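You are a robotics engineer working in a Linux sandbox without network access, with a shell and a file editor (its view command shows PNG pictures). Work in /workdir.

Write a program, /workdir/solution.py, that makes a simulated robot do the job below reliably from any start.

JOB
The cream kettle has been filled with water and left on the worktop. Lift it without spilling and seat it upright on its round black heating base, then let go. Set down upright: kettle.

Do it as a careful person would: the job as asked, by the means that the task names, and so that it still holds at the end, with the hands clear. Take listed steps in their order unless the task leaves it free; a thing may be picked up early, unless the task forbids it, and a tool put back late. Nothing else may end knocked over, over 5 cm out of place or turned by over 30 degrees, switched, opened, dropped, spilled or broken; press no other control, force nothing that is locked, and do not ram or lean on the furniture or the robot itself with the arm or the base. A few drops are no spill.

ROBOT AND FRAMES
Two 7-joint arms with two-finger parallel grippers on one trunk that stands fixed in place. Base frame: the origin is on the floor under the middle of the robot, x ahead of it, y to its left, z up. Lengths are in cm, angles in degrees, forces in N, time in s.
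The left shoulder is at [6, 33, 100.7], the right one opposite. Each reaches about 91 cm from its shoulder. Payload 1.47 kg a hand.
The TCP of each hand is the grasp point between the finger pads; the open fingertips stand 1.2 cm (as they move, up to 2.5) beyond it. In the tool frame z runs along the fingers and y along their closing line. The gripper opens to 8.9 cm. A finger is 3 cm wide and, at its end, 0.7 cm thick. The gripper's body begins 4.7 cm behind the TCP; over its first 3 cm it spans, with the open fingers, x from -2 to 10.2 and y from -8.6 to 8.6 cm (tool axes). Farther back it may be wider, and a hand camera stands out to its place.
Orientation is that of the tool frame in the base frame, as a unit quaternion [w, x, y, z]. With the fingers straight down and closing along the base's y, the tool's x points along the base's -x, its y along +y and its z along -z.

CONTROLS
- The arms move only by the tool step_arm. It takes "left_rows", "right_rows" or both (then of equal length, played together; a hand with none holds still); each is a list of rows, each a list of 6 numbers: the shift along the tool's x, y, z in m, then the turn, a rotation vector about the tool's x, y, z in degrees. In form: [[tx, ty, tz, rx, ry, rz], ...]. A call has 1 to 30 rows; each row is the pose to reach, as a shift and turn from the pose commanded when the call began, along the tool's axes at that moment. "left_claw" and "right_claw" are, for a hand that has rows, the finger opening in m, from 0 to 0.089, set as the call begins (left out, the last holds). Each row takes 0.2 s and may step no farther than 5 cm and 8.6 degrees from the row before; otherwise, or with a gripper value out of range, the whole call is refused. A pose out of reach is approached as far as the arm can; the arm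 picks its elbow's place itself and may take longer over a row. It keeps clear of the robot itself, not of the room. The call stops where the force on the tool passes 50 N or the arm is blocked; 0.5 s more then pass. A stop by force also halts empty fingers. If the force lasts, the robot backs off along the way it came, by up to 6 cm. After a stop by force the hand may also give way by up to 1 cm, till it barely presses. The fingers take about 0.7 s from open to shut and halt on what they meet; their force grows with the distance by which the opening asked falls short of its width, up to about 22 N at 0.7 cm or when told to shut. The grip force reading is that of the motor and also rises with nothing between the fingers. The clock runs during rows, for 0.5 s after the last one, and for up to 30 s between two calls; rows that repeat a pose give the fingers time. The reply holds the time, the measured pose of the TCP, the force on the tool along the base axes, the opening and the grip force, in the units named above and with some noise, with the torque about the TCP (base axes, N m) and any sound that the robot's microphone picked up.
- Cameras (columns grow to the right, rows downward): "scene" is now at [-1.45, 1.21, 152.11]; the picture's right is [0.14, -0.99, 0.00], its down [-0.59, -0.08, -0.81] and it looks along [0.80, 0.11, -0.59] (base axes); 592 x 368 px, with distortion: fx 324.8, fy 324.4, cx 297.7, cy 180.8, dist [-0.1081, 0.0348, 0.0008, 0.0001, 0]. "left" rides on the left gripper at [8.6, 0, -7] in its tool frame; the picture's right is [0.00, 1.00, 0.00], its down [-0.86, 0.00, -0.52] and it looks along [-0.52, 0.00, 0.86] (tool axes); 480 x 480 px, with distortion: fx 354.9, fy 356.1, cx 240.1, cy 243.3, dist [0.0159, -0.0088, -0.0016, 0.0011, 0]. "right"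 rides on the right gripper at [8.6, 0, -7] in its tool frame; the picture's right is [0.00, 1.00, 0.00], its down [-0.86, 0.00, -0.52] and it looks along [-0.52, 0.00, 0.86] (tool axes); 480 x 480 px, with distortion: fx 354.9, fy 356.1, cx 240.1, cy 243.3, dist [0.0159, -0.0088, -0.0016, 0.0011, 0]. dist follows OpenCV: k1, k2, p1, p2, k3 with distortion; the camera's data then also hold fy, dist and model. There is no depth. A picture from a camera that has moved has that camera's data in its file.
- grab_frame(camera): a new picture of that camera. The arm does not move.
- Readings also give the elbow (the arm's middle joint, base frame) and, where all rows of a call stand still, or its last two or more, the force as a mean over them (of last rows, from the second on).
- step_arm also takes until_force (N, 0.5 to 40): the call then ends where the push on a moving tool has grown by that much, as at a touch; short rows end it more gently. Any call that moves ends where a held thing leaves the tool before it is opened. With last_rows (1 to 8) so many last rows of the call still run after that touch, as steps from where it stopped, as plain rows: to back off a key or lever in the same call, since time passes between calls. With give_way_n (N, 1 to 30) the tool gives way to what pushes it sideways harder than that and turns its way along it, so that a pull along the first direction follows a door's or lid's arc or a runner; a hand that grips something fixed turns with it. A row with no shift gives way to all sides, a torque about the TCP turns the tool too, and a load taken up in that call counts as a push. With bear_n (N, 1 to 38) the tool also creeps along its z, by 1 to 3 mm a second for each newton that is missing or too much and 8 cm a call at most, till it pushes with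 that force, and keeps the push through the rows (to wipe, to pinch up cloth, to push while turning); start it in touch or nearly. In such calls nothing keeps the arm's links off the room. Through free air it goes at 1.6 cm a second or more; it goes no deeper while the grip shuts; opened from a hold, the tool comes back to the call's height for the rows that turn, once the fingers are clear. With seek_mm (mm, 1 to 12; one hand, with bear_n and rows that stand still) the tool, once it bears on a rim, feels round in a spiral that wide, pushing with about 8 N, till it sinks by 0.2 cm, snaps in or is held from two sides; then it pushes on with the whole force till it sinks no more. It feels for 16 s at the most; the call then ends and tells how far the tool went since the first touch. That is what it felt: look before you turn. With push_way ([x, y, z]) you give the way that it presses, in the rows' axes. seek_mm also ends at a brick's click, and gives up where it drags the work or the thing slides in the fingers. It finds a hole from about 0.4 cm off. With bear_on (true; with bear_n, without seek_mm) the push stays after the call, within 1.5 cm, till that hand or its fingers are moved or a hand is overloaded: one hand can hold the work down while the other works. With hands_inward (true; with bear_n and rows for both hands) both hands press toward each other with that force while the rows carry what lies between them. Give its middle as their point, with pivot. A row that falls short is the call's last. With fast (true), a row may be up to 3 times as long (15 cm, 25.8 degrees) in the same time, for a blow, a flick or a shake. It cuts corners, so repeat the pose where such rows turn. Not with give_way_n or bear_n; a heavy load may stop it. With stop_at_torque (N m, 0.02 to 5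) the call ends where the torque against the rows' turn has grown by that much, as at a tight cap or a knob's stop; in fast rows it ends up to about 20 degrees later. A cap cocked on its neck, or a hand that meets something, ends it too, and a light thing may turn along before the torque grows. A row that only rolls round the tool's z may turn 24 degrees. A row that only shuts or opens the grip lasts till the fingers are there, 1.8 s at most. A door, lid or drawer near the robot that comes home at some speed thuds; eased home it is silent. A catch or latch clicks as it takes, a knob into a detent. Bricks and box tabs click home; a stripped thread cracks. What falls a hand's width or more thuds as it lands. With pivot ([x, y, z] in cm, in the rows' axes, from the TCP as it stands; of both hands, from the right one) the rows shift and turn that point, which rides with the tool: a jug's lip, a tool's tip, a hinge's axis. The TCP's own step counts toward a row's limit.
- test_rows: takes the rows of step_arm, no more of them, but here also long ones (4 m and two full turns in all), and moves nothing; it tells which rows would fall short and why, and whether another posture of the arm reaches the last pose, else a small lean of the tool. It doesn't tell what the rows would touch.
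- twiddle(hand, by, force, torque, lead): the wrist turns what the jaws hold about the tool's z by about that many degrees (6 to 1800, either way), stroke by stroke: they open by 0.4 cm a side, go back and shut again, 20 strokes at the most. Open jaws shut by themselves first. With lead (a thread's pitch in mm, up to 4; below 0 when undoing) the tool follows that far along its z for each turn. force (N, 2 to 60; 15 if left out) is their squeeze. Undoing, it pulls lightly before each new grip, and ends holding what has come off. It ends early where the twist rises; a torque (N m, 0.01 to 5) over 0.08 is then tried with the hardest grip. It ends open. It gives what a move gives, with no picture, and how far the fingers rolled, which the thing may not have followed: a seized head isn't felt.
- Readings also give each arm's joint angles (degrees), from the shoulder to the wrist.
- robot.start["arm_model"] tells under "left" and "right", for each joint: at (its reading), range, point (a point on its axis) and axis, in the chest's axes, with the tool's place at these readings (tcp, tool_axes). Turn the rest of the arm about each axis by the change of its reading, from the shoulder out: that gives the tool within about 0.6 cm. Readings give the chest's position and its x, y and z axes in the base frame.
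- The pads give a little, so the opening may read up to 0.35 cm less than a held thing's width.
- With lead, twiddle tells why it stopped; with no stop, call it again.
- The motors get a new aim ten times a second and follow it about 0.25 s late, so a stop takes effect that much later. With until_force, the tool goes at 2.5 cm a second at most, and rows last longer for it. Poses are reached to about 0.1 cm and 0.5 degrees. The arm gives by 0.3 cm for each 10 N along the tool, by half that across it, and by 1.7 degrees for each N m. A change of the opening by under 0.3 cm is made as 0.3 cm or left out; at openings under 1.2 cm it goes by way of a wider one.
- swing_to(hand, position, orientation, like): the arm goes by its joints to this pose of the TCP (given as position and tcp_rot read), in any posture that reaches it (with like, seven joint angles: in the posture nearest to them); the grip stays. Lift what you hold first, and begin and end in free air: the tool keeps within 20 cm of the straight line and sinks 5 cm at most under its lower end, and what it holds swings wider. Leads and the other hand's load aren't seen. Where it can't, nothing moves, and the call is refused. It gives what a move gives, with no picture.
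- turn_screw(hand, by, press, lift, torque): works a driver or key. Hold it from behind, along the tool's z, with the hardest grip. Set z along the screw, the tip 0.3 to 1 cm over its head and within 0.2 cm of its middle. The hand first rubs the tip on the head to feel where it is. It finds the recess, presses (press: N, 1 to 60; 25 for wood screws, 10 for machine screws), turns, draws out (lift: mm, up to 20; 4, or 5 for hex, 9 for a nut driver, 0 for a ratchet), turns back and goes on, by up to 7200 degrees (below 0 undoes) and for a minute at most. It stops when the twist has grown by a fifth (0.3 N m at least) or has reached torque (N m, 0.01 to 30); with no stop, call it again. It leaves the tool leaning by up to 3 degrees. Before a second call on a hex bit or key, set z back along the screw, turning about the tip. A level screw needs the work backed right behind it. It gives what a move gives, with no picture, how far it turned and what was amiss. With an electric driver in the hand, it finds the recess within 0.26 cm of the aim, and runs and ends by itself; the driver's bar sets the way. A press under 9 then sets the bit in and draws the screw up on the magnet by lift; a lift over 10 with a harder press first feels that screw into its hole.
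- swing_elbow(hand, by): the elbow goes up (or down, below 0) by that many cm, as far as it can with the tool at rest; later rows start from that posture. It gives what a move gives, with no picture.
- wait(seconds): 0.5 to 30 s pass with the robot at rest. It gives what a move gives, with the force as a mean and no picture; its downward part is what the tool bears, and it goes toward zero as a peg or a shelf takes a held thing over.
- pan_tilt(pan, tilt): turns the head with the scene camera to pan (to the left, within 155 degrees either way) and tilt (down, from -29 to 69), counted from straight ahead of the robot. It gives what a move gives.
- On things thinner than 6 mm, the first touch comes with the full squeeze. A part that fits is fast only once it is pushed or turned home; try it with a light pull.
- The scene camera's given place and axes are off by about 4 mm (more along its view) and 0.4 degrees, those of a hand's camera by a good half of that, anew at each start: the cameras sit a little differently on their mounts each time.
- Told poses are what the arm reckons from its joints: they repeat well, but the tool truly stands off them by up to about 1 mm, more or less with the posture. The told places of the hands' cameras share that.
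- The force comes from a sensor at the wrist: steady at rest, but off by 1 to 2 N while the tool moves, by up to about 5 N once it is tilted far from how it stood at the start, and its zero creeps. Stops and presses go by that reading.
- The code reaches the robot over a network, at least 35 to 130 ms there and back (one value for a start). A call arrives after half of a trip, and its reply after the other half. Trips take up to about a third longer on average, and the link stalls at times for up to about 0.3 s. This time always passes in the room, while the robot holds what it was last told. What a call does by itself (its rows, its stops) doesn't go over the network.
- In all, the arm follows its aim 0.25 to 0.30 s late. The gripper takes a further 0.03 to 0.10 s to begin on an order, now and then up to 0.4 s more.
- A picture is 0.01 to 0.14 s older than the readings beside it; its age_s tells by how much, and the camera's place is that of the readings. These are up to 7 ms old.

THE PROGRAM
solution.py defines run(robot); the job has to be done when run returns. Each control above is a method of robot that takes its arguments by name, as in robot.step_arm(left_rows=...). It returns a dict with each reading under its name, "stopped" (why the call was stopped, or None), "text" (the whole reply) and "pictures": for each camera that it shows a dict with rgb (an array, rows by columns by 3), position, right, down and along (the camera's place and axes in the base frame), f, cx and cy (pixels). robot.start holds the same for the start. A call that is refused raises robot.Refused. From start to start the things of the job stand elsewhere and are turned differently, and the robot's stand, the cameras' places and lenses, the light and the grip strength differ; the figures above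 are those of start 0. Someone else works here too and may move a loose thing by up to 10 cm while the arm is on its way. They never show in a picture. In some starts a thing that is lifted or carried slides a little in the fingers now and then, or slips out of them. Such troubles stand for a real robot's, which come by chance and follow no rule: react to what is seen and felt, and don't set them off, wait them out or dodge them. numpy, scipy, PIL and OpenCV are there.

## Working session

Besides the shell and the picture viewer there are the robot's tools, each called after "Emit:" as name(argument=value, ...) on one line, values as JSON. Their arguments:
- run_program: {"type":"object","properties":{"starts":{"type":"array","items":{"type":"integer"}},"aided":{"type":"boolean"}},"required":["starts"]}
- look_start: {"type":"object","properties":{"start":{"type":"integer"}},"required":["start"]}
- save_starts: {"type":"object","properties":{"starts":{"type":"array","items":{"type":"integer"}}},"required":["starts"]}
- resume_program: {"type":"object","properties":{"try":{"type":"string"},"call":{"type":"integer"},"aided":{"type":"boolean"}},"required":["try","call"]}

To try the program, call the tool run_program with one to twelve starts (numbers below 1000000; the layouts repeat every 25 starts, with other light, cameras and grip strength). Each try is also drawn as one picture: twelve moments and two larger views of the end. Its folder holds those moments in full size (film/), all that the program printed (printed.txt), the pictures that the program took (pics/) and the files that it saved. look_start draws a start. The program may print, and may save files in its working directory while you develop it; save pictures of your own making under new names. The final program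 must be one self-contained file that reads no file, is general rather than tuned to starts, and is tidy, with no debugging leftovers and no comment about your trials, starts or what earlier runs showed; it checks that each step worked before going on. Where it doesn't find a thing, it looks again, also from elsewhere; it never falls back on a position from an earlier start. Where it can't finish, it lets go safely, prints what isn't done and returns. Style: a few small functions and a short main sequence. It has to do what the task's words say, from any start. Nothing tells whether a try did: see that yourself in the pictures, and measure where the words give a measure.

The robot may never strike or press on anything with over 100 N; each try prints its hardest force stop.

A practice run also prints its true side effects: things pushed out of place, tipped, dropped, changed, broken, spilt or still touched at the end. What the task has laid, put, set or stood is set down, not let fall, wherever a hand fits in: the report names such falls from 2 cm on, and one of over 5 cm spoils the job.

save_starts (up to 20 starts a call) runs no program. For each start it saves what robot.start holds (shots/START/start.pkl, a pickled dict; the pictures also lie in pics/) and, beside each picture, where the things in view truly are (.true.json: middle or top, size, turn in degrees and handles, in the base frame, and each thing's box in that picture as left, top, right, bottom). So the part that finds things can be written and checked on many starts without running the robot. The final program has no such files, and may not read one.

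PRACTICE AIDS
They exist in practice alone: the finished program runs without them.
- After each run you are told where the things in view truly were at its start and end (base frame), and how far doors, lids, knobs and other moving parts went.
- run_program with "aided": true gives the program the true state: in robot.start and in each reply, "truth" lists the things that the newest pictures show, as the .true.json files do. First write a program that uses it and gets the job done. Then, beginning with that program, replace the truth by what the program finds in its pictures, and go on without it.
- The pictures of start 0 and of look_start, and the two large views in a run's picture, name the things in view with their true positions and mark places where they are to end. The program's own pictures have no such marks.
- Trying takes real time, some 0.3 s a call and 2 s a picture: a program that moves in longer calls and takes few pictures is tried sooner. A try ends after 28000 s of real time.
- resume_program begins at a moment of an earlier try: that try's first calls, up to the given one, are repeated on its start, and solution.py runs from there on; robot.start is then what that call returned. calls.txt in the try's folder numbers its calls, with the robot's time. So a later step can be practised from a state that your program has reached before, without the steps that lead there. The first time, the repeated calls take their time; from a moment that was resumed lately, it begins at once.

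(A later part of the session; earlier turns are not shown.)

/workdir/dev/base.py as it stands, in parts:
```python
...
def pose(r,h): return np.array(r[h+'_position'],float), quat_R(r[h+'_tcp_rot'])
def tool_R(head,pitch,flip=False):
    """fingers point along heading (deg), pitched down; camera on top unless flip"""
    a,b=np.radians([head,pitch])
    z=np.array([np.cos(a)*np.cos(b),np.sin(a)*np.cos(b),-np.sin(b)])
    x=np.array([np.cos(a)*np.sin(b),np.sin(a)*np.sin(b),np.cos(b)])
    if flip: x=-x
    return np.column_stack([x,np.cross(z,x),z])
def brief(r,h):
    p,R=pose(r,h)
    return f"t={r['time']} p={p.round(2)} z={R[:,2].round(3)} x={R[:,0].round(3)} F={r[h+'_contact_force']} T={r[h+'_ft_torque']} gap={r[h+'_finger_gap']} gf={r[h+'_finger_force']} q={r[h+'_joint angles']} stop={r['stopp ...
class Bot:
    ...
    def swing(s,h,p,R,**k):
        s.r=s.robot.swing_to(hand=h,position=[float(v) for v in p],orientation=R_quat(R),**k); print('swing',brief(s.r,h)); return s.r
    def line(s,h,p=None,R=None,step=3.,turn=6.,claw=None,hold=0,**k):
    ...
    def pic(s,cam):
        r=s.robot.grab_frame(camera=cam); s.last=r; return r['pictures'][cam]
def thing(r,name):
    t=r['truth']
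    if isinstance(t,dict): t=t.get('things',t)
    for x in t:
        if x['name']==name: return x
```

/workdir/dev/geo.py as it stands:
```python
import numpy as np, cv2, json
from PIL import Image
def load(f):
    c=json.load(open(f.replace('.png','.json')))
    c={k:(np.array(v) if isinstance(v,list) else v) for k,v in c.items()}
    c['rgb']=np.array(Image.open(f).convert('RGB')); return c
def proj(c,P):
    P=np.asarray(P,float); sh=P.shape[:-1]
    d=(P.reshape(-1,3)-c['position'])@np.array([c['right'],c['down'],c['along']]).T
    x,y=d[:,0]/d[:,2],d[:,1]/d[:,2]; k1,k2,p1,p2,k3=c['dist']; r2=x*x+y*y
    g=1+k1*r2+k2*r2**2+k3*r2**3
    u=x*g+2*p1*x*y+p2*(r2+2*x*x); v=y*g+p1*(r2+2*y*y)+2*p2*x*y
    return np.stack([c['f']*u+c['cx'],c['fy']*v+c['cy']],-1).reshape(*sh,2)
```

Emit:
run_program(starts=[10], aided=true)

```text
start 10: the program ran to its end; ended at 46 s after 24 calls; force stops 0; side effects: none; picture: runs/004_start10/film.png
truly, at the start (base frame, cm): kettle middle [59.3, 21.0, 100.8], turned -175.0 degrees; kettle base middle [98.2, 4.6, 92.1], turned 41.0 degrees; kettle lid middle [62.1, 21.2, 110.9], turned to -0.0 degrees (shut 0.0, open 82.0)
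truly, at the end (base frame, cm): kettle middle [59.3, 21.0, 100.8], turned -176.0 degrees; kettle base middle [98.2, 4.6, 92.1], turned 41.0 degrees; kettle lid middle [62.1, 21.1, 110.9], turned to -0.0 degrees (shut 0.0, open 82.0); kettle switch middle [56.2, 30.4, 93.2], turned to 0.0 degrees (shut 0.0, open 14.0)
truly, parts that move: kettle lid turns from 0 (shut) to 82 (open) degrees: -0 at the start, -0 to -0 on the way, -0 at the end; kettle switch turns from 0 (shut) to 14 (open) degrees: -0 at the start, -0 to -0 on the way, 0 at the end
.3, -2.6, 1.3] T=[0.16, 0.26, 0.35] gap=6.04 gf=0.0 q=[74.6, 14.7, -7.1, 101.8, -74.9, 54.9, 105.8] stop=None
line t=30.6 p=[ 50.12  20.17 104.04] z=[ 0.903  0.084 -0.422] x=[0.42  0.039 0.907] F=[1.2, -2.3, 1.4] T=[0.14, 0.28, 0.34] gap=6.04 gf=0.1 q=[69.4, 22.5, -9.3, 96.0, -76.8, 47.7, 106.4] stop=None
line t=32.5 p=[ 50.11  20.18 104.03] z=[ 0.903  0.081 -0.423] x=[0.421 0.038 0.906] F=[0.6, -3.0, 2.2] T=[-0.02, 0.37, 0.34] gap=2.28 gf=20.8 q=[69.5, 22.6, -9.3, 95.9, -76.7, 47.8, 106.3] stop=None
line t=33.7 p=[ 50.11  20.18 104.03] z=[ 0.903  0.081 -0.423] x=[0.421 0.038 0.906] F=[1.8, -2.5, 5.3] T=[0.26, 0.45, 0.52] gap=2.28 gf=21.1 q=[69.5, 22.6, -9.3, 95.9, -76.8, 47.8, 106.4] stop=None
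line t=34.9 p=[ 50.11  20.18 104.03] z=[ 0.903  0.083 -0.422] x=[0.42  0.037 0.907] F=[0.4, -3.8, 9.2] T=[0.08, 0.44, 0.15] gap=2.28 gf=21.1 q=[69.5, 22.6, -9.3, 95.9, -76.8, 47.9, 106.5] stop=None
line t=36.0 p=[ 50.1   20.18 104.03] z=[ 0.904  0.08  -0.42 ] x=[0.419 0.036 0.907] F=[0.2, -4.3, 12.5] T=[-0.13, 0.53, 0.37] gap=2.28 gf=21.2 q=[69.5, 22.7, -9.3, 95.9, -76.9, 47.9, 106.6] stop=None
line t=37.2 p=[ 50.1   20.19 104.02] z=[ 0.905  0.082 -0.418] x=[0.416 0.035 0.909] F=[-0.5, -4.9, 15.6] T=[-0.19, 0.51, 0.33] gap=2.28 gf=21.3 q=[69.5, 22.7, -9.3, 95.9, -77.0, 48.0, 106.8] stop=None
line t=38.3 p=[ 50.09  20.2  104.02] z=[ 0.906  0.081 -0.416] x=[0.415 0.034 0.909] F=[-1.1, -5.3, 18.9] T=[-0.26, 0.5, 0.27] gap=2.28 gf=20.8 q=[69.6, 22.8, -9.3, 95.9, -77.2, 48.1, 107.1] stop=None
line t=39.5 p=[ 50.08  20.2  104.01] z=[ 0.908  0.08  -0.411] x=[0.41  0.032 0.912] F=[-2.0, -6.4, 22.3] T=[-0.29, 0.46, 0.25] gap=2.28 gf=20.7 q=[69.7, 22.8, -9.4, 95.9, -77.5, 48.2, 107.5] stop=None
line t=40.6 p=[ 50.06  20.24 103.99] z=[ 0.909  0.081 -0.408] x=[0.407 0.029 0.913] F=[-2.5, -7.1, 25.5] T=[-0.32, 0.39, 0.28] gap=2.28 gf=21.2 q=[69.8, 22.8, -9.4, 96.0, -77.9, 48.3, 107.9] stop=None
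line t=41.8 p=[ 50.02  20.3  103.79] z=[ 0.91   0.088 -0.404] x=[0.403 0.029 0.915] F=[-2.5, -5.2, 27.1] T=[-0.31, 0.3, 0.35] gap=2.28 gf=20.7 q=[69.9, 22.9, -9.5, 96.3, -78.6, 48.0, 108.7] stop=None
line t=44.5 p=[ 50.13  20.31 103.86] z=[ 0.909  0.084 -0.408] x=[0.407 0.034 0.913] F=[1.6, -2.4, 1.4] T=[0.14, 0.31, 0.33] gap=6.04 gf=0.0 q=[69.6, 22.9, -9.3, 96.0, -78.0, 48.1, 107.8] stop=None
line t=45.8 p=[ 43.86  19.6  104.85] z=[ 0.898  0.08  -0.432] x=[0.431 0.037 0.902] F=[1.6, -2.5, 1.2] T=[0.16, 0.27, 0.33] gap=6.04 gf=0.0 q=[73.7, 16.1, -6.3, 102.9, -75.8, 54.2, 108.4] stop=None
```

```bash
cd /workdir; head -8 runs/004_start10/printed.txt | cut -c1-130; ls runs/004_start10/pics; cat > /tmp/a.py <<'EOF'
import sys,re,glob; sys.path.insert(0,'dev')
from geo import *
outs=[]
fs=sorted(glob.glob('runs/004_start10/pics/0*_left.png'))[1:]
for f in fs:
    c=load(f); S=32
    rr,zz=np.meshgrid(np.arange(-16,4,1/S),np.arange(12,-8,-1/S))
    P=np.array([58,-8,118])+rr[...,None]*np.array([1,0,0])+zz[...,None]*np.array([0,0,1])
    uv=proj(c,P).astype(np.float32)
    im=cv2.remap(c['rgb'],uv[...,0],uv[...,1],cv2.INTER_CUBIC)
    im=(255*(im/255.)**.55).astype(np.uint8)
    for r in range(-16,4,2):
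        cv2.line(im,((r+16)*S,0),((r+16)*S,im.shape[0]),(0,200,255),1); cv2.putText(im,str(r),((r+16)*S+2,12),0,.45,(255,255,255))
    for z in range(-8,12,2):
        cv2.line(im,(0,(12-z)*S),(im.shape[1],(12-z)*S),(0,200,255),1); cv2.putText(im,str(z),(2,(12-z)*S-2),0,.45,(255,255,255))
    outs.append(im)
Image.fromarray(np.hstack(outs)).save('/tmp/z.png')
EOF
python3 /tmp/a.py
```

```text
swing t=6.1 p=[ 57.97  -8.02 117.93] z=[ 1.     0.    -0.003] x=[0.003 0.    1.   ] F=[2.6, -3.4, 1.6] T=[0.02, 0.26, 0.49] gap=8.
line t=8.2 p=[ 57.97  -8.02 118.02] z=[1.    0.003 0.   ] x=[-0.  0.  1.] F=[2.6, -3.4, 1.6] T=[0.02, 0.25, 0.49] gap=2.28 gf=0.0 
swing t=13.7 p=[ 49.95  14.   126.04] z=[-0.002 -0.985  0.175] x=[-0.002  0.175  0.985] F=[-1.3, 0.3, -0.7] T=[-0.09, 0.04, 0.18] 
line t=17.6 p=[ 57.95  -7.92 117.98] z=[ 1.    -0.004 -0.004] x=[-0.004 -1.    -0.004] F=[2.5, -3.6, 1.5] T=[0.01, 0.23, 0.52] gap
line t=19.4 p=[ 58.01  -8.04 118.02] z=[ 1.    -0.005 -0.001] x=[-0.005 -1.    -0.001] F=[2.7, -3.5, 1.6] T=[0.02, 0.24, 0.49] gap
line t=23.2 p=[ 58.01  -8.02 117.98] z=[1.    0.    0.001] x=[-0.001  0.     1.   ] F=[2.7, -3.2, 1.5] T=[0.02, 0.23, 0.46] gap=6.
swing t=26.0 p=[ 35.07  54.99 126.04] z=[ 0.5   -0.002 -0.866] x=[0.866 0.001 0.5  ] F=[-0.2, 0.2, 0.0] T=[-0.03, -0.03, -0.01] ga
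swing t=28.1 p=[ 39.3   19.34 111.99] z=[ 0.903  0.074 -0.424] x=[0.423 0.034 0.906] F=[1.6, -2.1, 1.4] T=[0.12, 0.29, 0.31] gap=6
000_left.json
000_left.png
000_right.json
000_right.png
000_scene.json
000_scene.png
006_left.json
006_left.png
008_left.json
008_left.png
011_left.json
011_left.png
```

View /tmp/z.png

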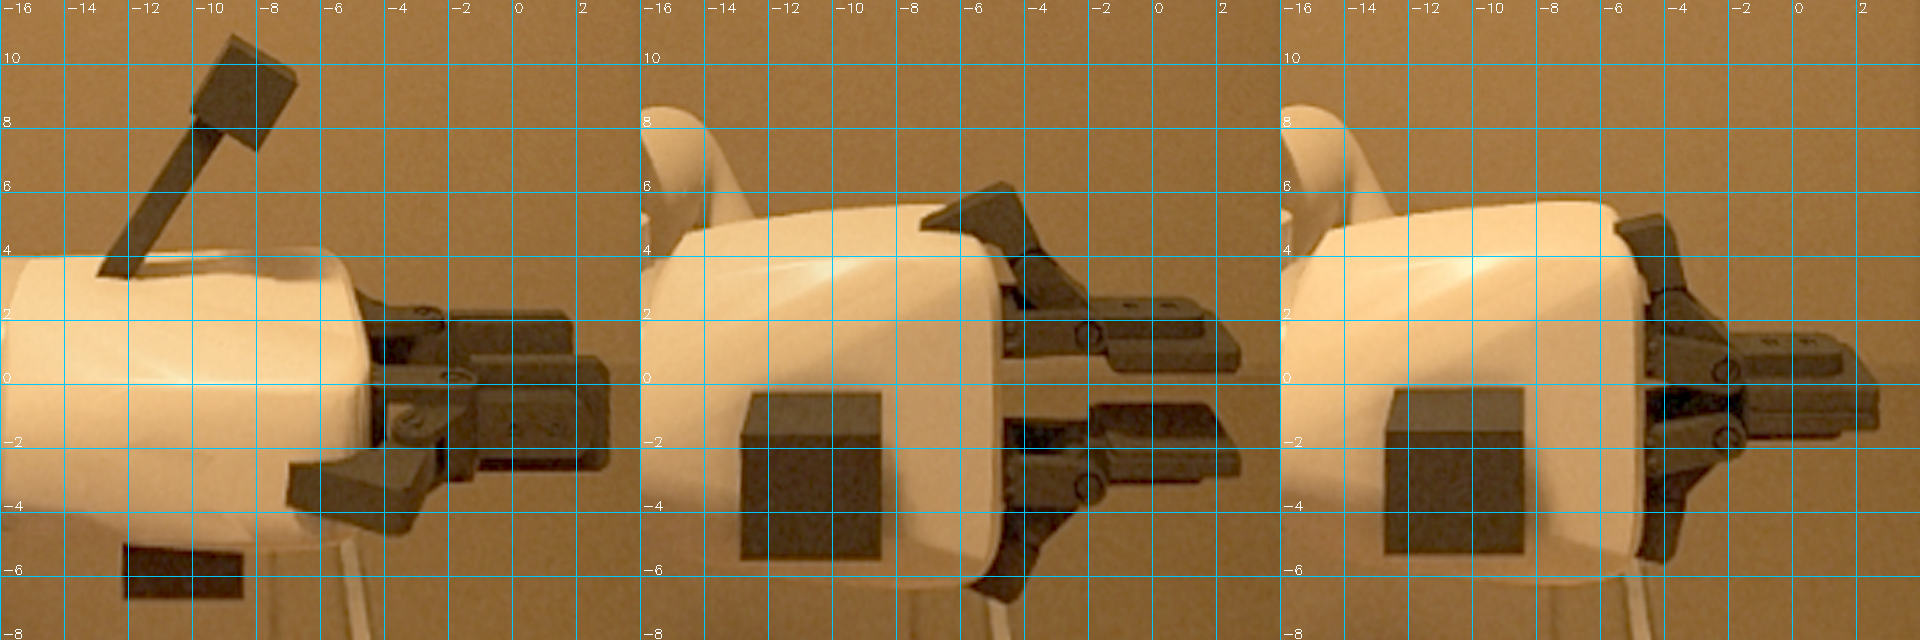

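```bash
cd /workdir; cat > dev/e4.py <<'EOF'
def kstate(b,cam='scene'):
    b.pic(cam); k=thing(b.last,'kettle'); print('   kettle',k and (k['centre'],k['yaw'],k['tilt'],k['foot_top_z'],k['handles'])); return k
def axis(k):
    yaw=np.radians(k['yaw']); u=np.array([np.cos(yaw),np.sin(yaw),0])
    c=np.array(k['centre'])-2.8*u; c[2]=91; return c,u
def run(robot):
    b=Bot(robot); H='right'; Z=np.array([0,0,1.])
    k=thing(robot.start,'kettle')
    first=True
    for (r,z,pitch) in [(8.9,15.0,0),(9.1,14.6,-8),(9.3,14.3,-14)]:
        c,u=axis(k); R=tool_R(k['yaw']+180,pitch); g=c+r*u+z*Z
        print('==== grasp',r,z,pitch)
        if first: b.swing(H,g+12*u+3*Z,R); first=False
        b.line(H,g+8*u,R,claw=0.06)
        b.line(H,g,R,step=1.5,until_force=6)
        b.line(H,claw=0.0,hold=4)
        b.pic(H); kstate(b)
        for dz in (1,1,2,3):
            b.line(H,pose(b.r,H)[0]+dz*Z,step=.5,hold=2); kstate(b)
        b.r=robot.wait(seconds=10); print(brief(b.r,H)); kstate(b); b.pic(H)
        b.line(H,g,R,step=.5,hold=2); kstate(b)
        b.line(H,claw=0.06,hold=3)
        b.line(H,g+8*u,R)
        k=kstate(b)
EOF
cat dev/base.py dev/e4.py > solution.py
cat > dev/show.sh <<'EOF'
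#!/bin/bash
d=$(ls -d /workdir/runs/* | tail -1); [ -n "$1" ] && d=$(ls -d /workdir/runs/$1*)
sed -e 's/ x=\[[^]]*\]//' -e 's/ q=\[[^]]*\]//' -e 's/ stop=None//' $d/printed.txt | cut -c1-220
EOF
chmod +x dev/show.sh
```

```text
(no output)
```

Emit:
run_program(starts=[10], aided=true)

```text
start 10: the program ran to its end; ended at 108 s after 64 calls; force stops 0; side effects: none; picture: runs/005_start10/film.png
truly, at the start (base frame, cm): kettle middle [59.3, 21.0, 100.8], turned -175.0 degrees; kettle base middle [98.2, 4.6, 92.1], turned 41.0 degrees; kettle lid middle [62.1, 21.2, 110.9], turned to -0.0 degrees (shut 0.0, open 82.0)
truly, at the end (base frame, cm): kettle middle [58.3, 23.1, 100.8], turned -178.0 degrees; kettle base middle [98.2, 4.6, 92.1], turned 41.0 degrees; kettle lid middle [61.1, 23.2, 110.9], turned to -0.0 degrees (shut 0.0, open 82.0); kettle switch middle [55.5, 32.6, 93.2], turned to 0.0 degrees (shut 0.0, open 14.0)
truly, parts that move: kettle lid turns from 0 (shut) to 82 (open) degrees: -0 at the start, -0 to -0 on the way, -0 at the end; kettle switch turns from 0 (shut) to 14 (open) degrees: -0 at the start, -0 to -0 on the way, 0 at the end
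 q=[66.1, 38.5, 1.3, 91.2, -117.8, 81.4, 134.8] stop=None
line t=81.5 p=[ 52.02  22.69 105.32] z=[0.97  0.035 0.241] x=[-0.241 -0.009  0.97 ] F=[5.7, -4.2, 2.1] T=[-0.14, 0.28, 0.6] gap=1.68 gf=19.0 q=[65.9, 38.4, 1.4, 91.2, -117.6, 81.1, 134.7] stop=None
   kettle ([58.3, 23.0, 100.8], -177.0, 0, [91.0, 110.6], [[49.0, 22.5, 102.3]])
line t=83.0 p=[ 51.79  22.72 105.74] z=[0.976 0.038 0.215] x=[-0.215 -0.003  0.977] F=[3.2, -3.8, -11.6] T=[-0.17, 1.15, 0.59] gap=1.68 gf=18.6 q=[65.7, 37.0, 1.9, 91.6, -116.5, 79.8, 133.3] stop=None
   kettle ([57.9, 23.0, 101.1], -177.0, 1, [91.0, 111.1], [[48.6, 22.6, 102.8]])
line t=84.5 p=[ 51.84  22.74 106.97] z=[0.972 0.04  0.233] x=[-0.233 -0.002  0.972] F=[2.9, -3.4, -12.0] T=[-0.12, 1.12, 0.59] gap=1.68 gf=18.2 q=[65.8, 36.3, 1.7, 91.6, -117.2, 80.0, 132.7] stop=None
   kettle ([58.1, 23.0, 102.4], -177.0, 0, [92.6, 112.3], [[48.8, 22.5, 104.0]])
line t=87.2 p=[ 51.85  22.72 109.31] z=[0.971 0.04  0.236] x=[-0.236 -0.002  0.972] F=[3.0, -3.9, -12.4] T=[-0.18, 1.2, 0.57] gap=1.68 gf=18.2 q=[65.6, 34.3, 1.7, 91.2, -117.0, 78.9, 130.6] stop=None
   kettle ([58.1, 23.0, 104.7], -177.0, 0, [94.8, 114.6], [[48.8, 22.6, 106.3]])
line t=89.6 p=[ 51.81  22.74 112.39] z=[0.971 0.038 0.236] x=[-0.236 -0.003  0.972] F=[3.2, -3.8, -12.4] T=[-0.19, 1.17, 0.56] gap=1.68 gf=18.1 q=[65.3, 31.9, 1.9, 90.3, -116.4, 77.4, 127.6] stop=None
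   kettle ([58.1, 23.0, 107.8], -177.0, 0, [97.9, 117.7], [[48.7, 22.6, 109.4]])
t=100.2 p=[ 51.81  22.74 112.39] z=[0.971 0.04  0.236] x=[-0.236 -0.002  0.972] F=[3.1, -4.0, -12.2] T=[-0.2, 1.2, 0.58] gap=1.68 gf=18.7 q=[65.3, 31.9, 1.9, 90.3, -116.4, 77.4, 127.6] stop=None
   kettle ([58.1, 23.0, 107.8], -177.0, 0, [97.9, 117.7], [[48.7, 22.6, 109.4]])
line t=104.3 p=[ 52.    22.72 105.33] z=[0.97  0.031 0.243] x=[-0.243 -0.007  0.97 ] F=[3.2, -3.9, -12.0] T=[-0.17, 1.22, 0.57] gap=1.68 gf=18.4 q=[65.8, 38.6, 1.7, 90.9, -117.6, 81.6, 134.3] stop=None
   kettle ([58.3, 23.0, 100.8], -177.0, 0, [91.0, 110.6], [[48.9, 22.6, 102.3]])
line t=107.0 p=[ 51.98  22.83 105.19] z=[0.968 0.029 0.248] x=[-0.248 -0.011  0.969] F=[3.3, -4.0, 1.7] T=[-0.13, 0.14, 0.57] gap=6.0 gf=0.0 q=[65.9, 39.2, 1.7, 90.4, -117.6, 82.0, 134.7] stop=None
line t=108.1 p=[ 44.01  22.37 105.31] z=[0.971 0.032 0.239] x=[-0.239 -0.008  0.971] F=[3.6, -4.2, 1.6] T=[-0.14, 0.12, 0.58] gap=6.0 gf=0.1 q=[71.4, 33.4, 4.9, 99.7, -113.2, 89.5, 134.8] stop=None
   kettle ([58.3, 23.1, 100.8], -178.0, 0, [91.0, 110.6], [[49.0, 22.7, 102.3]])
```

```bash
cd /workdir; dev/show.sh | head -44
```

```text
==== grasp 8.9 15.0 0
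swing t=6.0 p=[ 41.27  19.4  108.97] z=[ 0.996  0.089 -0.001] F=[2.7, -3.4, 1.4] T=[0.0, 0.22, 0.54] gap=8.88 gf=0.1
line t=7.0 p=[ 45.24  19.79 106.11] z=[ 0.996  0.088 -0.   ] F=[2.7, -3.5, 1.6] T=[0.01, 0.24, 0.54] gap=6.0 gf=0.1
line t=10.8 p=[ 53.31  20.41 105.92] z=[ 0.996  0.088 -0.001] F=[2.7, -3.5, 1.5] T=[0.0, 0.23, 0.53] gap=6.0 gf=0.1
line t=13.3 p=[ 53.36  20.39 105.87] z=[0.996 0.09  0.   ] F=[4.6, -4.4, 1.5] T=[0.0, 0.22, 0.47] gap=1.32 gf=17.8
   kettle ([59.1, 21.0, 100.8], -174.0, 0, [91.0, 110.6], [[49.8, 20.1, 102.3]])
line t=14.8 p=[ 53.2   20.51 106.6 ] z=[ 0.996  0.089 -0.01 ] F=[2.0, -3.3, -7.8] T=[0.01, 0.58, 0.58] gap=1.32 gf=17.4
   kettle ([58.7, 21.0, 101.2], -174.0, 2, [91.0, 111.5], [[49.5, 20.1, 103.1]])
line t=17.4 p=[ 53.14  20.51 108.03] z=[ 0.997  0.083 -0.004] F=[2.6, -3.3, -12.4] T=[-0.1, 1.17, 0.5] gap=1.28 gf=18.4
   kettle ([58.7, 21.0, 102.6], -175.0, 2, [92.4, 112.9], [[49.4, 20.2, 104.5]])
line t=19.4 p=[ 53.22  20.51 109.97] z=[ 0.997  0.083 -0.004] F=[2.6, -3.6, -12.4] T=[-0.09, 1.18, 0.54] gap=1.28 gf=17.6
   kettle ([58.7, 21.0, 104.6], -175.0, 2, [94.4, 114.8], [[49.5, 20.1, 106.5]])
line t=22.3 p=[ 53.19  20.49 112.94] z=[ 0.997  0.083 -0.004] F=[2.7, -3.5, -12.5] T=[-0.08, 1.17, 0.53] gap=1.28 gf=17.9
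   kettle ([58.7, 21.0, 107.6], -175.0, 2, [97.3, 117.8], [[49.5, 20.1, 109.5]])
t=32.9 p=[ 53.19  20.49 112.95] z=[ 0.997  0.083 -0.004] F=[2.7, -3.4, -12.5] T=[-0.08, 1.16, 0.52] gap=1.32 gf=17.1
   kettle ([58.7, 21.0, 107.6], -175.0, 2, [97.3, 117.8], [[49.5, 20.1, 109.5]])
line t=36.8 p=[ 53.26  20.4  106.32] z=[0.996 0.088 0.013] F=[2.5, -3.3, -9.6] T=[-0.04, 0.9, 0.58] gap=1.32 gf=17.1
   kettle ([58.9, 20.9, 101.0], -175.0, 1, [91.0, 111.1], [[49.6, 20.0, 102.8]])
line t=39.7 p=[ 53.3   20.43 106.01] z=[0.996 0.09  0.004] F=[2.8, -3.4, 1.6] T=[0.0, 0.24, 0.53] gap=6.04 gf=0.1
line t=41.0 p=[ 45.29  19.77 105.99] z=[0.996 0.086 0.004] F=[2.8, -3.6, 1.5] T=[0.0, 0.24, 0.56] gap=6.04 gf=0.1
   kettle ([58.8, 22.2, 100.8], -175.0, 0, [91.0, 110.6], [[49.5, 21.3, 102.3]])
==== grasp 9.1 14.6 -8
line t=42.1 p=[ 44.52  21.01 105.62] z=[0.987 0.085 0.136] F=[2.9, -3.7, 1.2] T=[-0.08, 0.14, 0.57] gap=6.04 gf=0.0
line t=45.9 p=[ 52.48  21.6  105.54] z=[0.986 0.085 0.143] F=[3.1, -3.8, 1.4] T=[-0.08, 0.15, 0.57] gap=6.04 gf=0.1
line t=48.0 p=[ 52.62  21.53 105.53] z=[0.986 0.084 0.143] F=[5.6, -3.2, 1.4] T=[-0.1, 0.17, 0.57] gap=1.48 gf=17.5
   kettle ([58.7, 22.1, 100.8], -175.0, 0, [91.0, 110.6], [[49.3, 21.2, 102.3]])
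line t=49.5 p=[ 52.48  21.62 106.17] z=[0.989 0.084 0.124] F=[4.0, -3.4, -9.8] T=[-0.13, 0.78, 0.57] gap=1.4 gf=17.7
   kettle ([58.3, 22.1, 101.2], -175.0, 2, [91.0, 111.4], [[49.0, 21.3, 103.0]])
line t=51.0 p=[ 52.42  21.56 107.17] z=[0.988 0.087 0.127] F=[2.8, -3.8, -12.9] T=[-0.18, 1.18, 0.56] gap=1.44 gf=17.2
   kettle ([58.3, 22.1, 102.2], -175.0, 2, [92.0, 112.4], [[49.0, 21.2, 104.0]])
line t=53.7 p=[ 52.48  21.57 109.5 ] z=[0.986 0.089 0.139] F=[2.9, -4.1, -12.4] T=[-0.2, 1.19, 0.58] gap=1.44 gf=17.5
   kettle ([58.4, 22.1, 104.5], -175.0, 1, [94.4, 114.6], [[49.1, 21.2, 106.3]])
line t=55.9 p=[ 52.42  21.63 112.53] z=[0.986 0.09  0.14 ] F=[2.9, -3.7, -12.3] T=[-0.18, 1.19, 0.56] gap=1.44 gf=17.6
   kettle ([58.3, 22.1, 107.6], -174.0, 1, [97.5, 117.7], [[49.0, 21.3, 109.3]])
t=66.5 p=[ 52.42  21.63 112.53] z=[0.986 0.089 0.139] F=[3.1, -3.8, -12.2] T=[-0.19, 1.19, 0.59] gap=1.44 gf=17.5
   kettle ([58.3, 22.2, 107.6], -174.0, 1, [97.5, 117.7], [[49.0, 21.3, 109.3]])
line t=70.4 p=[ 52.62  21.65 105.86] z=[0.986 0.081 0.148] F=[3.2, -3.8, -10.2] T=[-0.19, 0.86, 0.63] gap=1.44 gf=18.0
   kettle ([58.5, 22.2, 101.0], -175.0, 1, [91.0, 110.9], [[49.2, 21.4, 102.6]])
line t=73.1 p=[ 52.54  21.71 105.63] z=[0.987 0.079 0.143] F=[2.3, -4.0, 2.1] T=[-0.06, 0.22, 0.61] gap=6.0 gf=0.0
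line t=74.4 p=[ 44.57  20.8  105.63] z=[0.987 0.091 0.132] F=[2.8, -4.0, 1.6] T=[-0.07, 0.18, 0.6] gap=6.0 gf=0.0
   kettle ([58.4, 23.0, 100.8], -178.0, 0, [91.0, 110.6], [[49.1, 22.7, 102.3]])
==== grasp 9.3 14.3 -14
line t=75.8 p=[ 43.94  22.61 105.24] z=[0.969 0.035 0.246] F=[3.3, -4.2, 1.3] T=[-0.13, 0.07, 0.6] gap=6.0 gf=0.0
line t=79.6 p=[ 51.94  22.69 105.31] z=[0.969 0.035 0.246] F=[3.1, -3.8, 1.6] T=[-0.13, 0.11, 0.56] gap=6.0 gf=0.0
```

```bash
cd /workdir; cat > dev/kin.py <<'EOF'
import numpy as np
from scipy.spatial.transform import Rotation as Rot
def turn(a,ang):
    K=np.array([[0,-a[2],a[1]],[a[2],0,-a[0]],[-a[1],a[0],0]])
    return np.eye(3)+np.sin(ang)*K+(1-np.cos(ang))*K@K
class Arm:
    def __init__(s,start,h):
        m=start['arm_model'][h]; o=np.array(start['chest position'])
        s.at=np.array(m['at']); s.rng=np.array(m['range']); s.pt=np.array(m['point'])+o
        s.ax=np.array(m['axis']); s.ax/=np.linalg.norm(s.ax,axis=1)[:,None]
        s.tcp=np.array(m['tcp'])+o; s.R=Rot.from_matrix(np.array(m['tool_axes']).T).as_matrix()
    def fk(s,q):
        R=np.eye(3); t=np.zeros(3); P=[];A=[]
        for p,a,d in zip(s.pt,s.ax,np.radians(q-s.at)):
            P.append(R@p+t); A.append(R@a); T=turn(a,d); t=t+R@(p-T@p); R=R@T
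        return R@s.tcp+t,R@s.R,np.array(P),np.array(A)
    def ik(s,p,R,q,it=60,up=0.):
        q=np.array(q,float)
        for i in range(it):
            tp,tR,P,A=s.fk(q)
            e=np.r_[p-tp,25*Rot.from_matrix(R@tR.T).as_rotvec()]
            J=np.vstack([np.cross(A,tp-P).T,25*A.T])
            Ji=J.T@np.linalg.inv(J@J.T+.5*np.eye(6))
            d=Ji@e
            if up and i<it-15:
                g=np.zeros(7); g[:3]=np.cross(A[:3],P[3]-P[:3])[:,2]
                d+=up*(np.eye(7)-Ji@J)@g
            d*=min(1,.3/ (np.abs(d).max()+1e-9))
            q=np.clip(q+np.degrees(d),s.rng[:,0]+2,s.rng[:,1]-2)
            if np.linalg.norm(e)<.02 and (not up or i>=it-15): break
        return q,np.linalg.norm(e)
EOF
cat > /tmp/a.py <<'EOF'
import sys,pickle; sys.path.insert(0,'dev')
from kin import *; from base import *
np.set_printoptions(precision=1,suppress=True,linewidth=200)
s=pickle.load(open('shots/10/start.pkl','rb'))
A={h:Arm(s,h) for h in ('left','right')}
p,R,P,X=A['right'].fk(np.array([65.8, 38.6, 1.7, 90.9, -117.6, 81.6, 134.3])); print(p,R[:,2]*100,P)
rng=np.random.default_rng(0)
for h,base in (('left',(98.8,.8)),('right',(98.2,-.4))):
  a=A[h]; sh=a.pt[0]; b=np.array([*base,0]); h0=np.degrees(np.arctan2(b[1]-sh[1],b[0]-sh[0]))
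  for pitch in (0,-8,-14):
    for dh in (-20,-12,-6,0,6,12,20):
        R=tool_R(h0+dh,pitch); u=np.array([np.cos(np.radians(h0+dh)),np.sin(np.radians(h0+dh)),0])
        g=b-9.2*u+[0,0,93.3+14.7+1.2]
        sols=[]
        for t in range(10):
            q,e=a.ik(g,R,rng.uniform(a.rng[:,0],a.rng[:,1])*.6,80)
            sols.append((e,q))
        e,q=min(sols,key=lambda x:x[0]); _,_,P,X=a.fk(q)
        print(h,pitch,dh,'err %.2f'%e,q,'elbow',P[3],'wrist',P[4],'d %.1f'%np.linalg.norm(P[4]-sh))
EOF
python3 /tmp/a.py
```

```text
[ 52.   22.7 105.4] [96.9  3.  24.5] [[  6.  -33.  100.7]
 [  6.  -33.  100.7]
 [ 13.5 -16.3 123.6]
 [ 15.  -12.5 120.3]
 [ 27.   16.5 104.5]
 [ 27.   16.5 104.5]
 [ 37.5  22.2 101.7]]
left 0 -20 err 0.00 [  14.    68.6    4.7   26.9   98.1   23.6 -103.6] elbow [ 34.2  25.5 106.5] wrist [ 67.9  16.5 111. ] d 64.8
left 0 -12 err 0.00 [  0.4  86.   79.9  32.  -58.4  -2.1 -20.9] elbow [ 35.3  27.6 101.8] wrist [ 68.4  16.  102.1] d 64.7
left 0 -6 err 0.01 [   7.5   89.9   95.9   18.1 -104.6    2.     9. ] elbow [ 34.4  24.  101.3] wrist [ 68.6  16.3 101.7] d 64.8
left 0 0 err 0.00 [ 21.6  72.5 -22.4  35.1 -13.7 -18.4  34.4] elbow [ 34.1  24.  104.9] wrist [ 68.2  16.  102.9] d 64.5
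left 0 6 err 0.00 [ 32.7  73.9 -48.1  41.    6.1 -16.   39.8] elbow [ 32.6  20.6 105.4] wrist [ 66.9  13.2 103.4] d 64.1
left 0 12 err 0.00 [ 37.8  86.5 -81.6  31.5  60.8  -1.5  20.2] elbow [ 32.3  19.2 101.7] wrist [ 65.5   7.6 102.1] d 64.7
left 0 20 err 0.00 [-154.   -85.5   75.3    8.9   33.5   19.4   69.3] elbow [ 34.4  24.8 104.3] wrist [ 64.8   7.4 106.5] d 64.4
left -8 -20 err 0.00 [  30.1   95.2 -119.5   35.8 -154.8   40.   -80.2] elbow [ 33.7  22.2 100.6] wrist [ 68.1  16.1 104.5] d 64.5
left -8 -12 err 0.00 [  4.6  94.6 109.6  31.  -57.8  -3.3 -51.8] elbow [ 34.9  25.7 100.1] wrist [ 67.5  12.7 101.1] d 64.7
left -8 -6 err 0.01 [-158.7  -79.3  169.5    7.4  142.2    6.9 -131.3] elbow [ 34.1  23.1 101.1] wrist [ 65.3  10.2 110.7] d 64.3
left -8 0 err 0.01 [  17.3   91.6  157.2   28.2   -6.5  -18.8 -151.1] elbow [ 33.5  22.3 104.7] wrist [ 64.9   8.7 112.4] d 64.8
left -8 6 err 0.00 [-149.7  -88.2   94.5   29.4   31.2  -14.8   54.9] elbow [ 33.9  22.7 101.2] wrist [ 68.   14.4 101.4] d 64.8
left -8 12 err 0.00 [   1.1   72.2   61.2   42.4 -169.7   32.9  112. ] elbow [ 34.6  27.9 107.2] wrist [ 65.9  12.  108.6] d 63.9
left -8 20 err 0.00 [  39.6   91.6 -107.3   36.2   22.6    5.7   81.6] elbow [ 31.8  18.2 101.4] wrist [ 65.2   7.8 104.7] d 64.4
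left -14 -20 err 0.00 [  1.2  96.1 122.7  35.2 -21.7   8.  -97.2] elbow [ 35.3  28.  100.4] wrist [ 68.1  16.  104.2] d 64.5
left -14 -12 err 0.00 [   3.3   69.3   42.9   34.1  125.    19.9 -164.3] elbow [ 34.5  27.8 107.5] wrist [ 67.9  17.1 110.3] d 64.6
left -14 -6 err 0.00 [ 13.3  98.4 136.3  29.6 -52.4  -8.5 -85.1] elbow [ 33.9  22.7 100.2] wrist [ 65.7   8.  102.6] d 64.8
left -14 0 err 0.00 [  28.    62.3  -21.5   41.5 -173.    25.9 -167.6] elbow [ 31.8  21.5 110. ] wrist [ 65.3  10.7 110.4] d 64.0
left -14 6 err 0.00 [  17.5   99.  -169.3   23.4   87.7    0.    81.4] elbow [ 34.7  25.  101.2] wrist [ 68.5  15.6 102.1] d 64.9
left -14 12 err 0.00 [-143.6  -97.4   56.7   42.7   15.    -6.9  107.2] elbow [32.3 19.1 99.8] wrist [ 66.3  12.2 105.4] d 63.9
left -14 20 err 0.01 [  30.5   99.6 -145.5   29.4   55.7   14.2   85.4] elbow [ 33.   20.5 100.1] wrist [ 65.7   7.9 102.6] d 64.8
right 0 -20 err 0.00 [-138.9  -92.5   71.8   34.9   60.9   11.7   45. ] elbow [ 31.4 -17.5 101.1] wrist [ 64.3  -5.5 103.8] d 64.5
right 0 -12 err 0.00 [  15.5   61.8   14.    37.4 -128.2   18.4  117. ] elbow [ 32.9 -24.2 110.1] wrist [ 65.5 -11.5 112.6] d 64.4
right 0 -6 err 0.00 [ 16.3  87.4 -95.5   0.6  55.1   3.5  40.3] elbow [ 35.5 -29.8 102.5] wrist [ 66.4 -13.1 103.4] d 63.7
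right 0 0 err 0.00 [ 18.7  68.4   4.3  42.6   2.2 -21.   -6. ] elbow [ 33.5 -23.3 106.6] wrist [ 66.  -10.9 101.6] d 63.9
right 0 6 err 0.00 [  7.2  71.8  29.9  40.8 -24.2 -17.6  -5.3] elbow [ 34.7 -26.7 105.5] wrist [ 67.3 -14.3 101.6] d 64.1
right 0 12 err 0.00 [ -2.2  79.3  65.9  42.5 -33.2  -9.  -31.3] elbow [ 35.4 -29.4 104. ] wrist [ 67.2 -14.7 102.7] d 63.9
right 0 20 err 0.00 [ -5.1  79.4  79.2  42.4   2.5   3.2 -77.4] elbow [ 35.3 -30.4 105.1] wrist [ 67.3 -16.2 107.5] d 63.9
right -8 -20 err 0.00 [-142.7  -98.6   53.4   35.2   60.3   10.4   63.6] elbow [ 32.  -18.5  99.4] wrist [ 65.   -6.9 102.4] d 64.5
right -8 -12 err 0.00 [   8.3   62.9   34.5   44.4 -157.4   30.9  127.2] elbow [ 33.3 -26.  110.2] wrist [ 65.  -10.9 110.3] d 63.7
right -8 -6 err 0.00 [-143.6  -87.8   86.9   41.9   14.4  -19.4   78.4] elbow [ 32.7 -19.8 102.1] wrist [ 67.4 -15.4 104.2] d 64.0
right -8 0 err 0.02 [ 23.3  87.4 -93.   23.4  15.3 -19.9  78.4] elbow [ 34.9 -26.2 102.3] wrist [ 69.2 -18.6 104.3] d 64.9
right -8 6 err 0.00 [  19.2   60.1   -1.3   39.4  158.9   18.9 -157.9] elbow [ 32.5 -23.9 110.8] wrist [ 65.7 -12.7 112.7] d 64.2
right -8 12 err 0.00 [ -1.8  89.9  95.8  43.8 -25.6 -11.  -69.6] elbow [ 35.5 -28.7 101.3] wrist [ 66.1 -11.7 103.1] d 63.8
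right -8 20 err 0.00 [   2.6   70.    45.9   32.9   88.2   18.3 -130.3] elbow [ 34.6 -27.9 107.3] wrist [ 68.  -17.7 110.6] d 64.6
right -14 -20 err 0.00 [-146.8 -102.2   37.4   34.9   58.3   12.3   80.3] elbow [ 32.4 -19.5  98.6] wrist [ 65.3  -7.6 102. ] d 64.5
right -14 -12 err 0.00 [-140.2  -96.9   54.8   47.1   -8.5   -8.9  131.1] elbow [ 31.4 -17.4 100.2] wrist [ 64.9 -10.5 108.1] d 63.4
right -14 -6 err 0.00 [  27.8   98.8 -127.7   31.6   55.8  -10.9   73.8] elbow [ 34.  -23.   99.4] wrist [ 68.2 -15.1 101.2] d 64.7
right -14 0 err 0.01 [  19.    97.7  148.2   29.   -47.7  -14.7 -103.2] elbow [ 33.1 -20.7 101.2] wrist [ 64.1  -4.6 104.9] d 64.8
right -14 6 err 0.01 [-172.7  -96.   -21.6   31.7   55.4  -11.   150. ] elbow [ 35.2 -27.3 102.5] wrist [ 68.5 -18.8 109.6] d 64.7
right -14 12 err 0.00 [  -1.1   96.2  126.2   46.2   17.    -8.6 -139.8] elbow [ 35.5 -29.3 100.6] wrist [ 66.2 -14.3 108.9] d 63.5
right -14 20 err 0.00 [  5.6 102.2 142.3  35.  -58.   12.2 -80.4] elbow [ 35.1 -26.9  98.6] wrist [ 68.1 -15.5 102. ] d 64.5
```

Emit:
look_start(start=1)

```text
time: 0.0
left_position: [33.27, 20.73, 125.01]
left_tcp_rot: [0.001, -0.001, 1.0, 0.0]
left_contact_force: [0.0, 0.0, 0.0]
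left_ft_torque: [0.0, 0.0, 0.0]
left_finger_gap: 8.88
left_finger_force: 0.0
left_joint angles: [69.8, -27.8, -26.4, 90.6, -13.2, 114.0, -139.3]
left_elbow: [4.91, 42.7, 128.79]
right_position: [38.12, -8.86, 119.6]
right_tcp_rot: [0.0, 0.0, 1.0, 0.0]
right_contact_force: [0.0, 0.0, 0.0]
right_ft_torque: [0.0, 0.0, 0.0]
right_finger_gap: 8.88
right_finger_force: 0.1
right_joint angles: [36.7, -9.6, 0.2, 89.2, 0.0, 100.4, -143.1]
right_elbow: [6.22, -32.78, 130.51]
chest position: [0.01, 0.01, 100.7]
chest axes: [[1.0, 0.0, 0.0], [0.0, 1.0, 0.0], [0.0, 0.0, 1.0]]
head pan, tilt: [19.3, 43.3]
pictures: runs/006_start1/pics/000_scene.png, runs/006_start1/pics/000_right.png, runs/006_start1/pics/000_left.png
```

```bash
cd /workdir; python3 -c "
from PIL import Image
import glob,json
W=Image.new('RGB',(1500,900))
W.paste(Image.open('runs/006_start1/pics/000_scene.png'),(0,0))
W.paste(Image.open('runs/006_start1/pics/000_right.png').crop((0,112,480,480)),(592,0))
g=lambda im: im.point(lambda v:int(255*(v/255)**.6))
k=0
for i,c in [(1,'right'),(10,'right'),(9,'scene'),(8,'right'),(1,'scene'),(13,'right'),(4,'right'),(17,'right'),(6,'right'),(7,'right')]:
    t=[x for x in json.load(open(f'shots/{i}/pics/000_{c}.true.json'))['things'] if x['name']=='kettle base']
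    if not t or 'box' not in t[0]: k+=1; continue
    b=t[0]['box']; cx,cy=(b[0]+b[2])//2,(b[1]+b[3])//2; w=int((b[2]-b[0])*.75)
    W.paste(g(Image.open(f'shots/{i}/pics/000_{c}.png').convert('RGB').crop((cx-w,cy-w*5//6,cx+w,cy+w*5//6)).resize((300,250),Image.BICUBIC)),((k%5)*300,380+(k//5)*250)); k+=1
W.save('/tmp/z.png')
"
```

```text
(no output)
```

View /tmp/z.png

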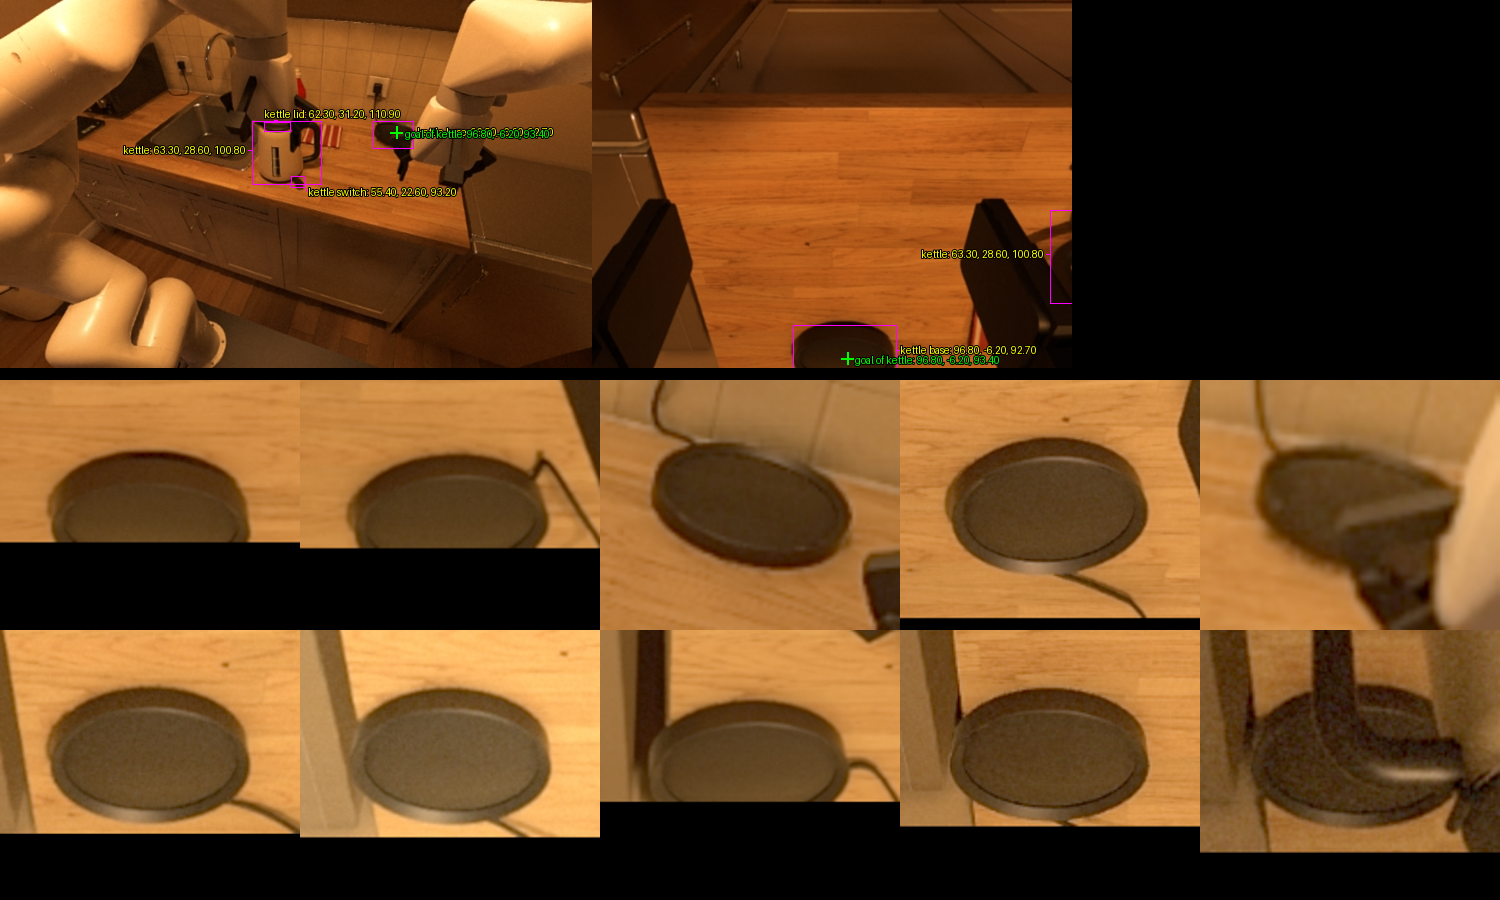

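```bash
cd /workdir; cat > dev/e5.py <<'EOF'
def kstate(b,cam='scene'):
    b.pic(cam); k=thing(b.last,'kettle'); print('   kettle',k and (axis(k)[0].round(1),k['yaw'],k['tilt'],k['foot_top_z'])); return k
def axis(k):
    yaw=np.radians(k['yaw']); u=np.array([np.cos(yaw),np.sin(yaw),0])
    c=np.array(k['centre'])-2.8*u; c[2]=91; return c,u
def run(robot):
    b=Bot(robot); H='left'; Z=np.array([0,0,1.])
    k=thing(robot.start,'kettle')
    c,u=axis(k); R=tool_R(k['yaw'],70,True); g=c+9.6*u+18.0*Z
    b.swing('right',[35,-40,125],tool_R(0,90,True))
    b.swing(H,g-5*R[:,2]+6*Z,R)
    b.line(H,g-6*R[:,2],R,claw=0.05); b.pic(H)
    b.line(H,g,R,step=1.5,until_force=6)
    b.line(H,claw=0.0,hold=4); b.pic(H); kstate(b)
    t=robot.test_rows(left_rows=[[0,0,.3,0,0,0]]); print(t.keys(), t['text'])
    t=robot.test_rows(left_rows=[[0,0,-.05,0,0,0]]); print(t.keys(), t['text'])
    for a in range(10,131,10):
        T=Rot.from_euler('z',-a,degrees=True).as_matrix()
        b.line(H,c+T@(g-c),T@tool_R(k['yaw'],min(90,70+a/4),True),step=1,turn=3); kstate(b)
    b.line(H,claw=0.05,hold=3)
    b.line(H,pose(b.r,H)[0]+6*Z); kstate(b)
EOF
cat dev/base.py dev/e5.py > solution.py
```

```text
(no output)
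```

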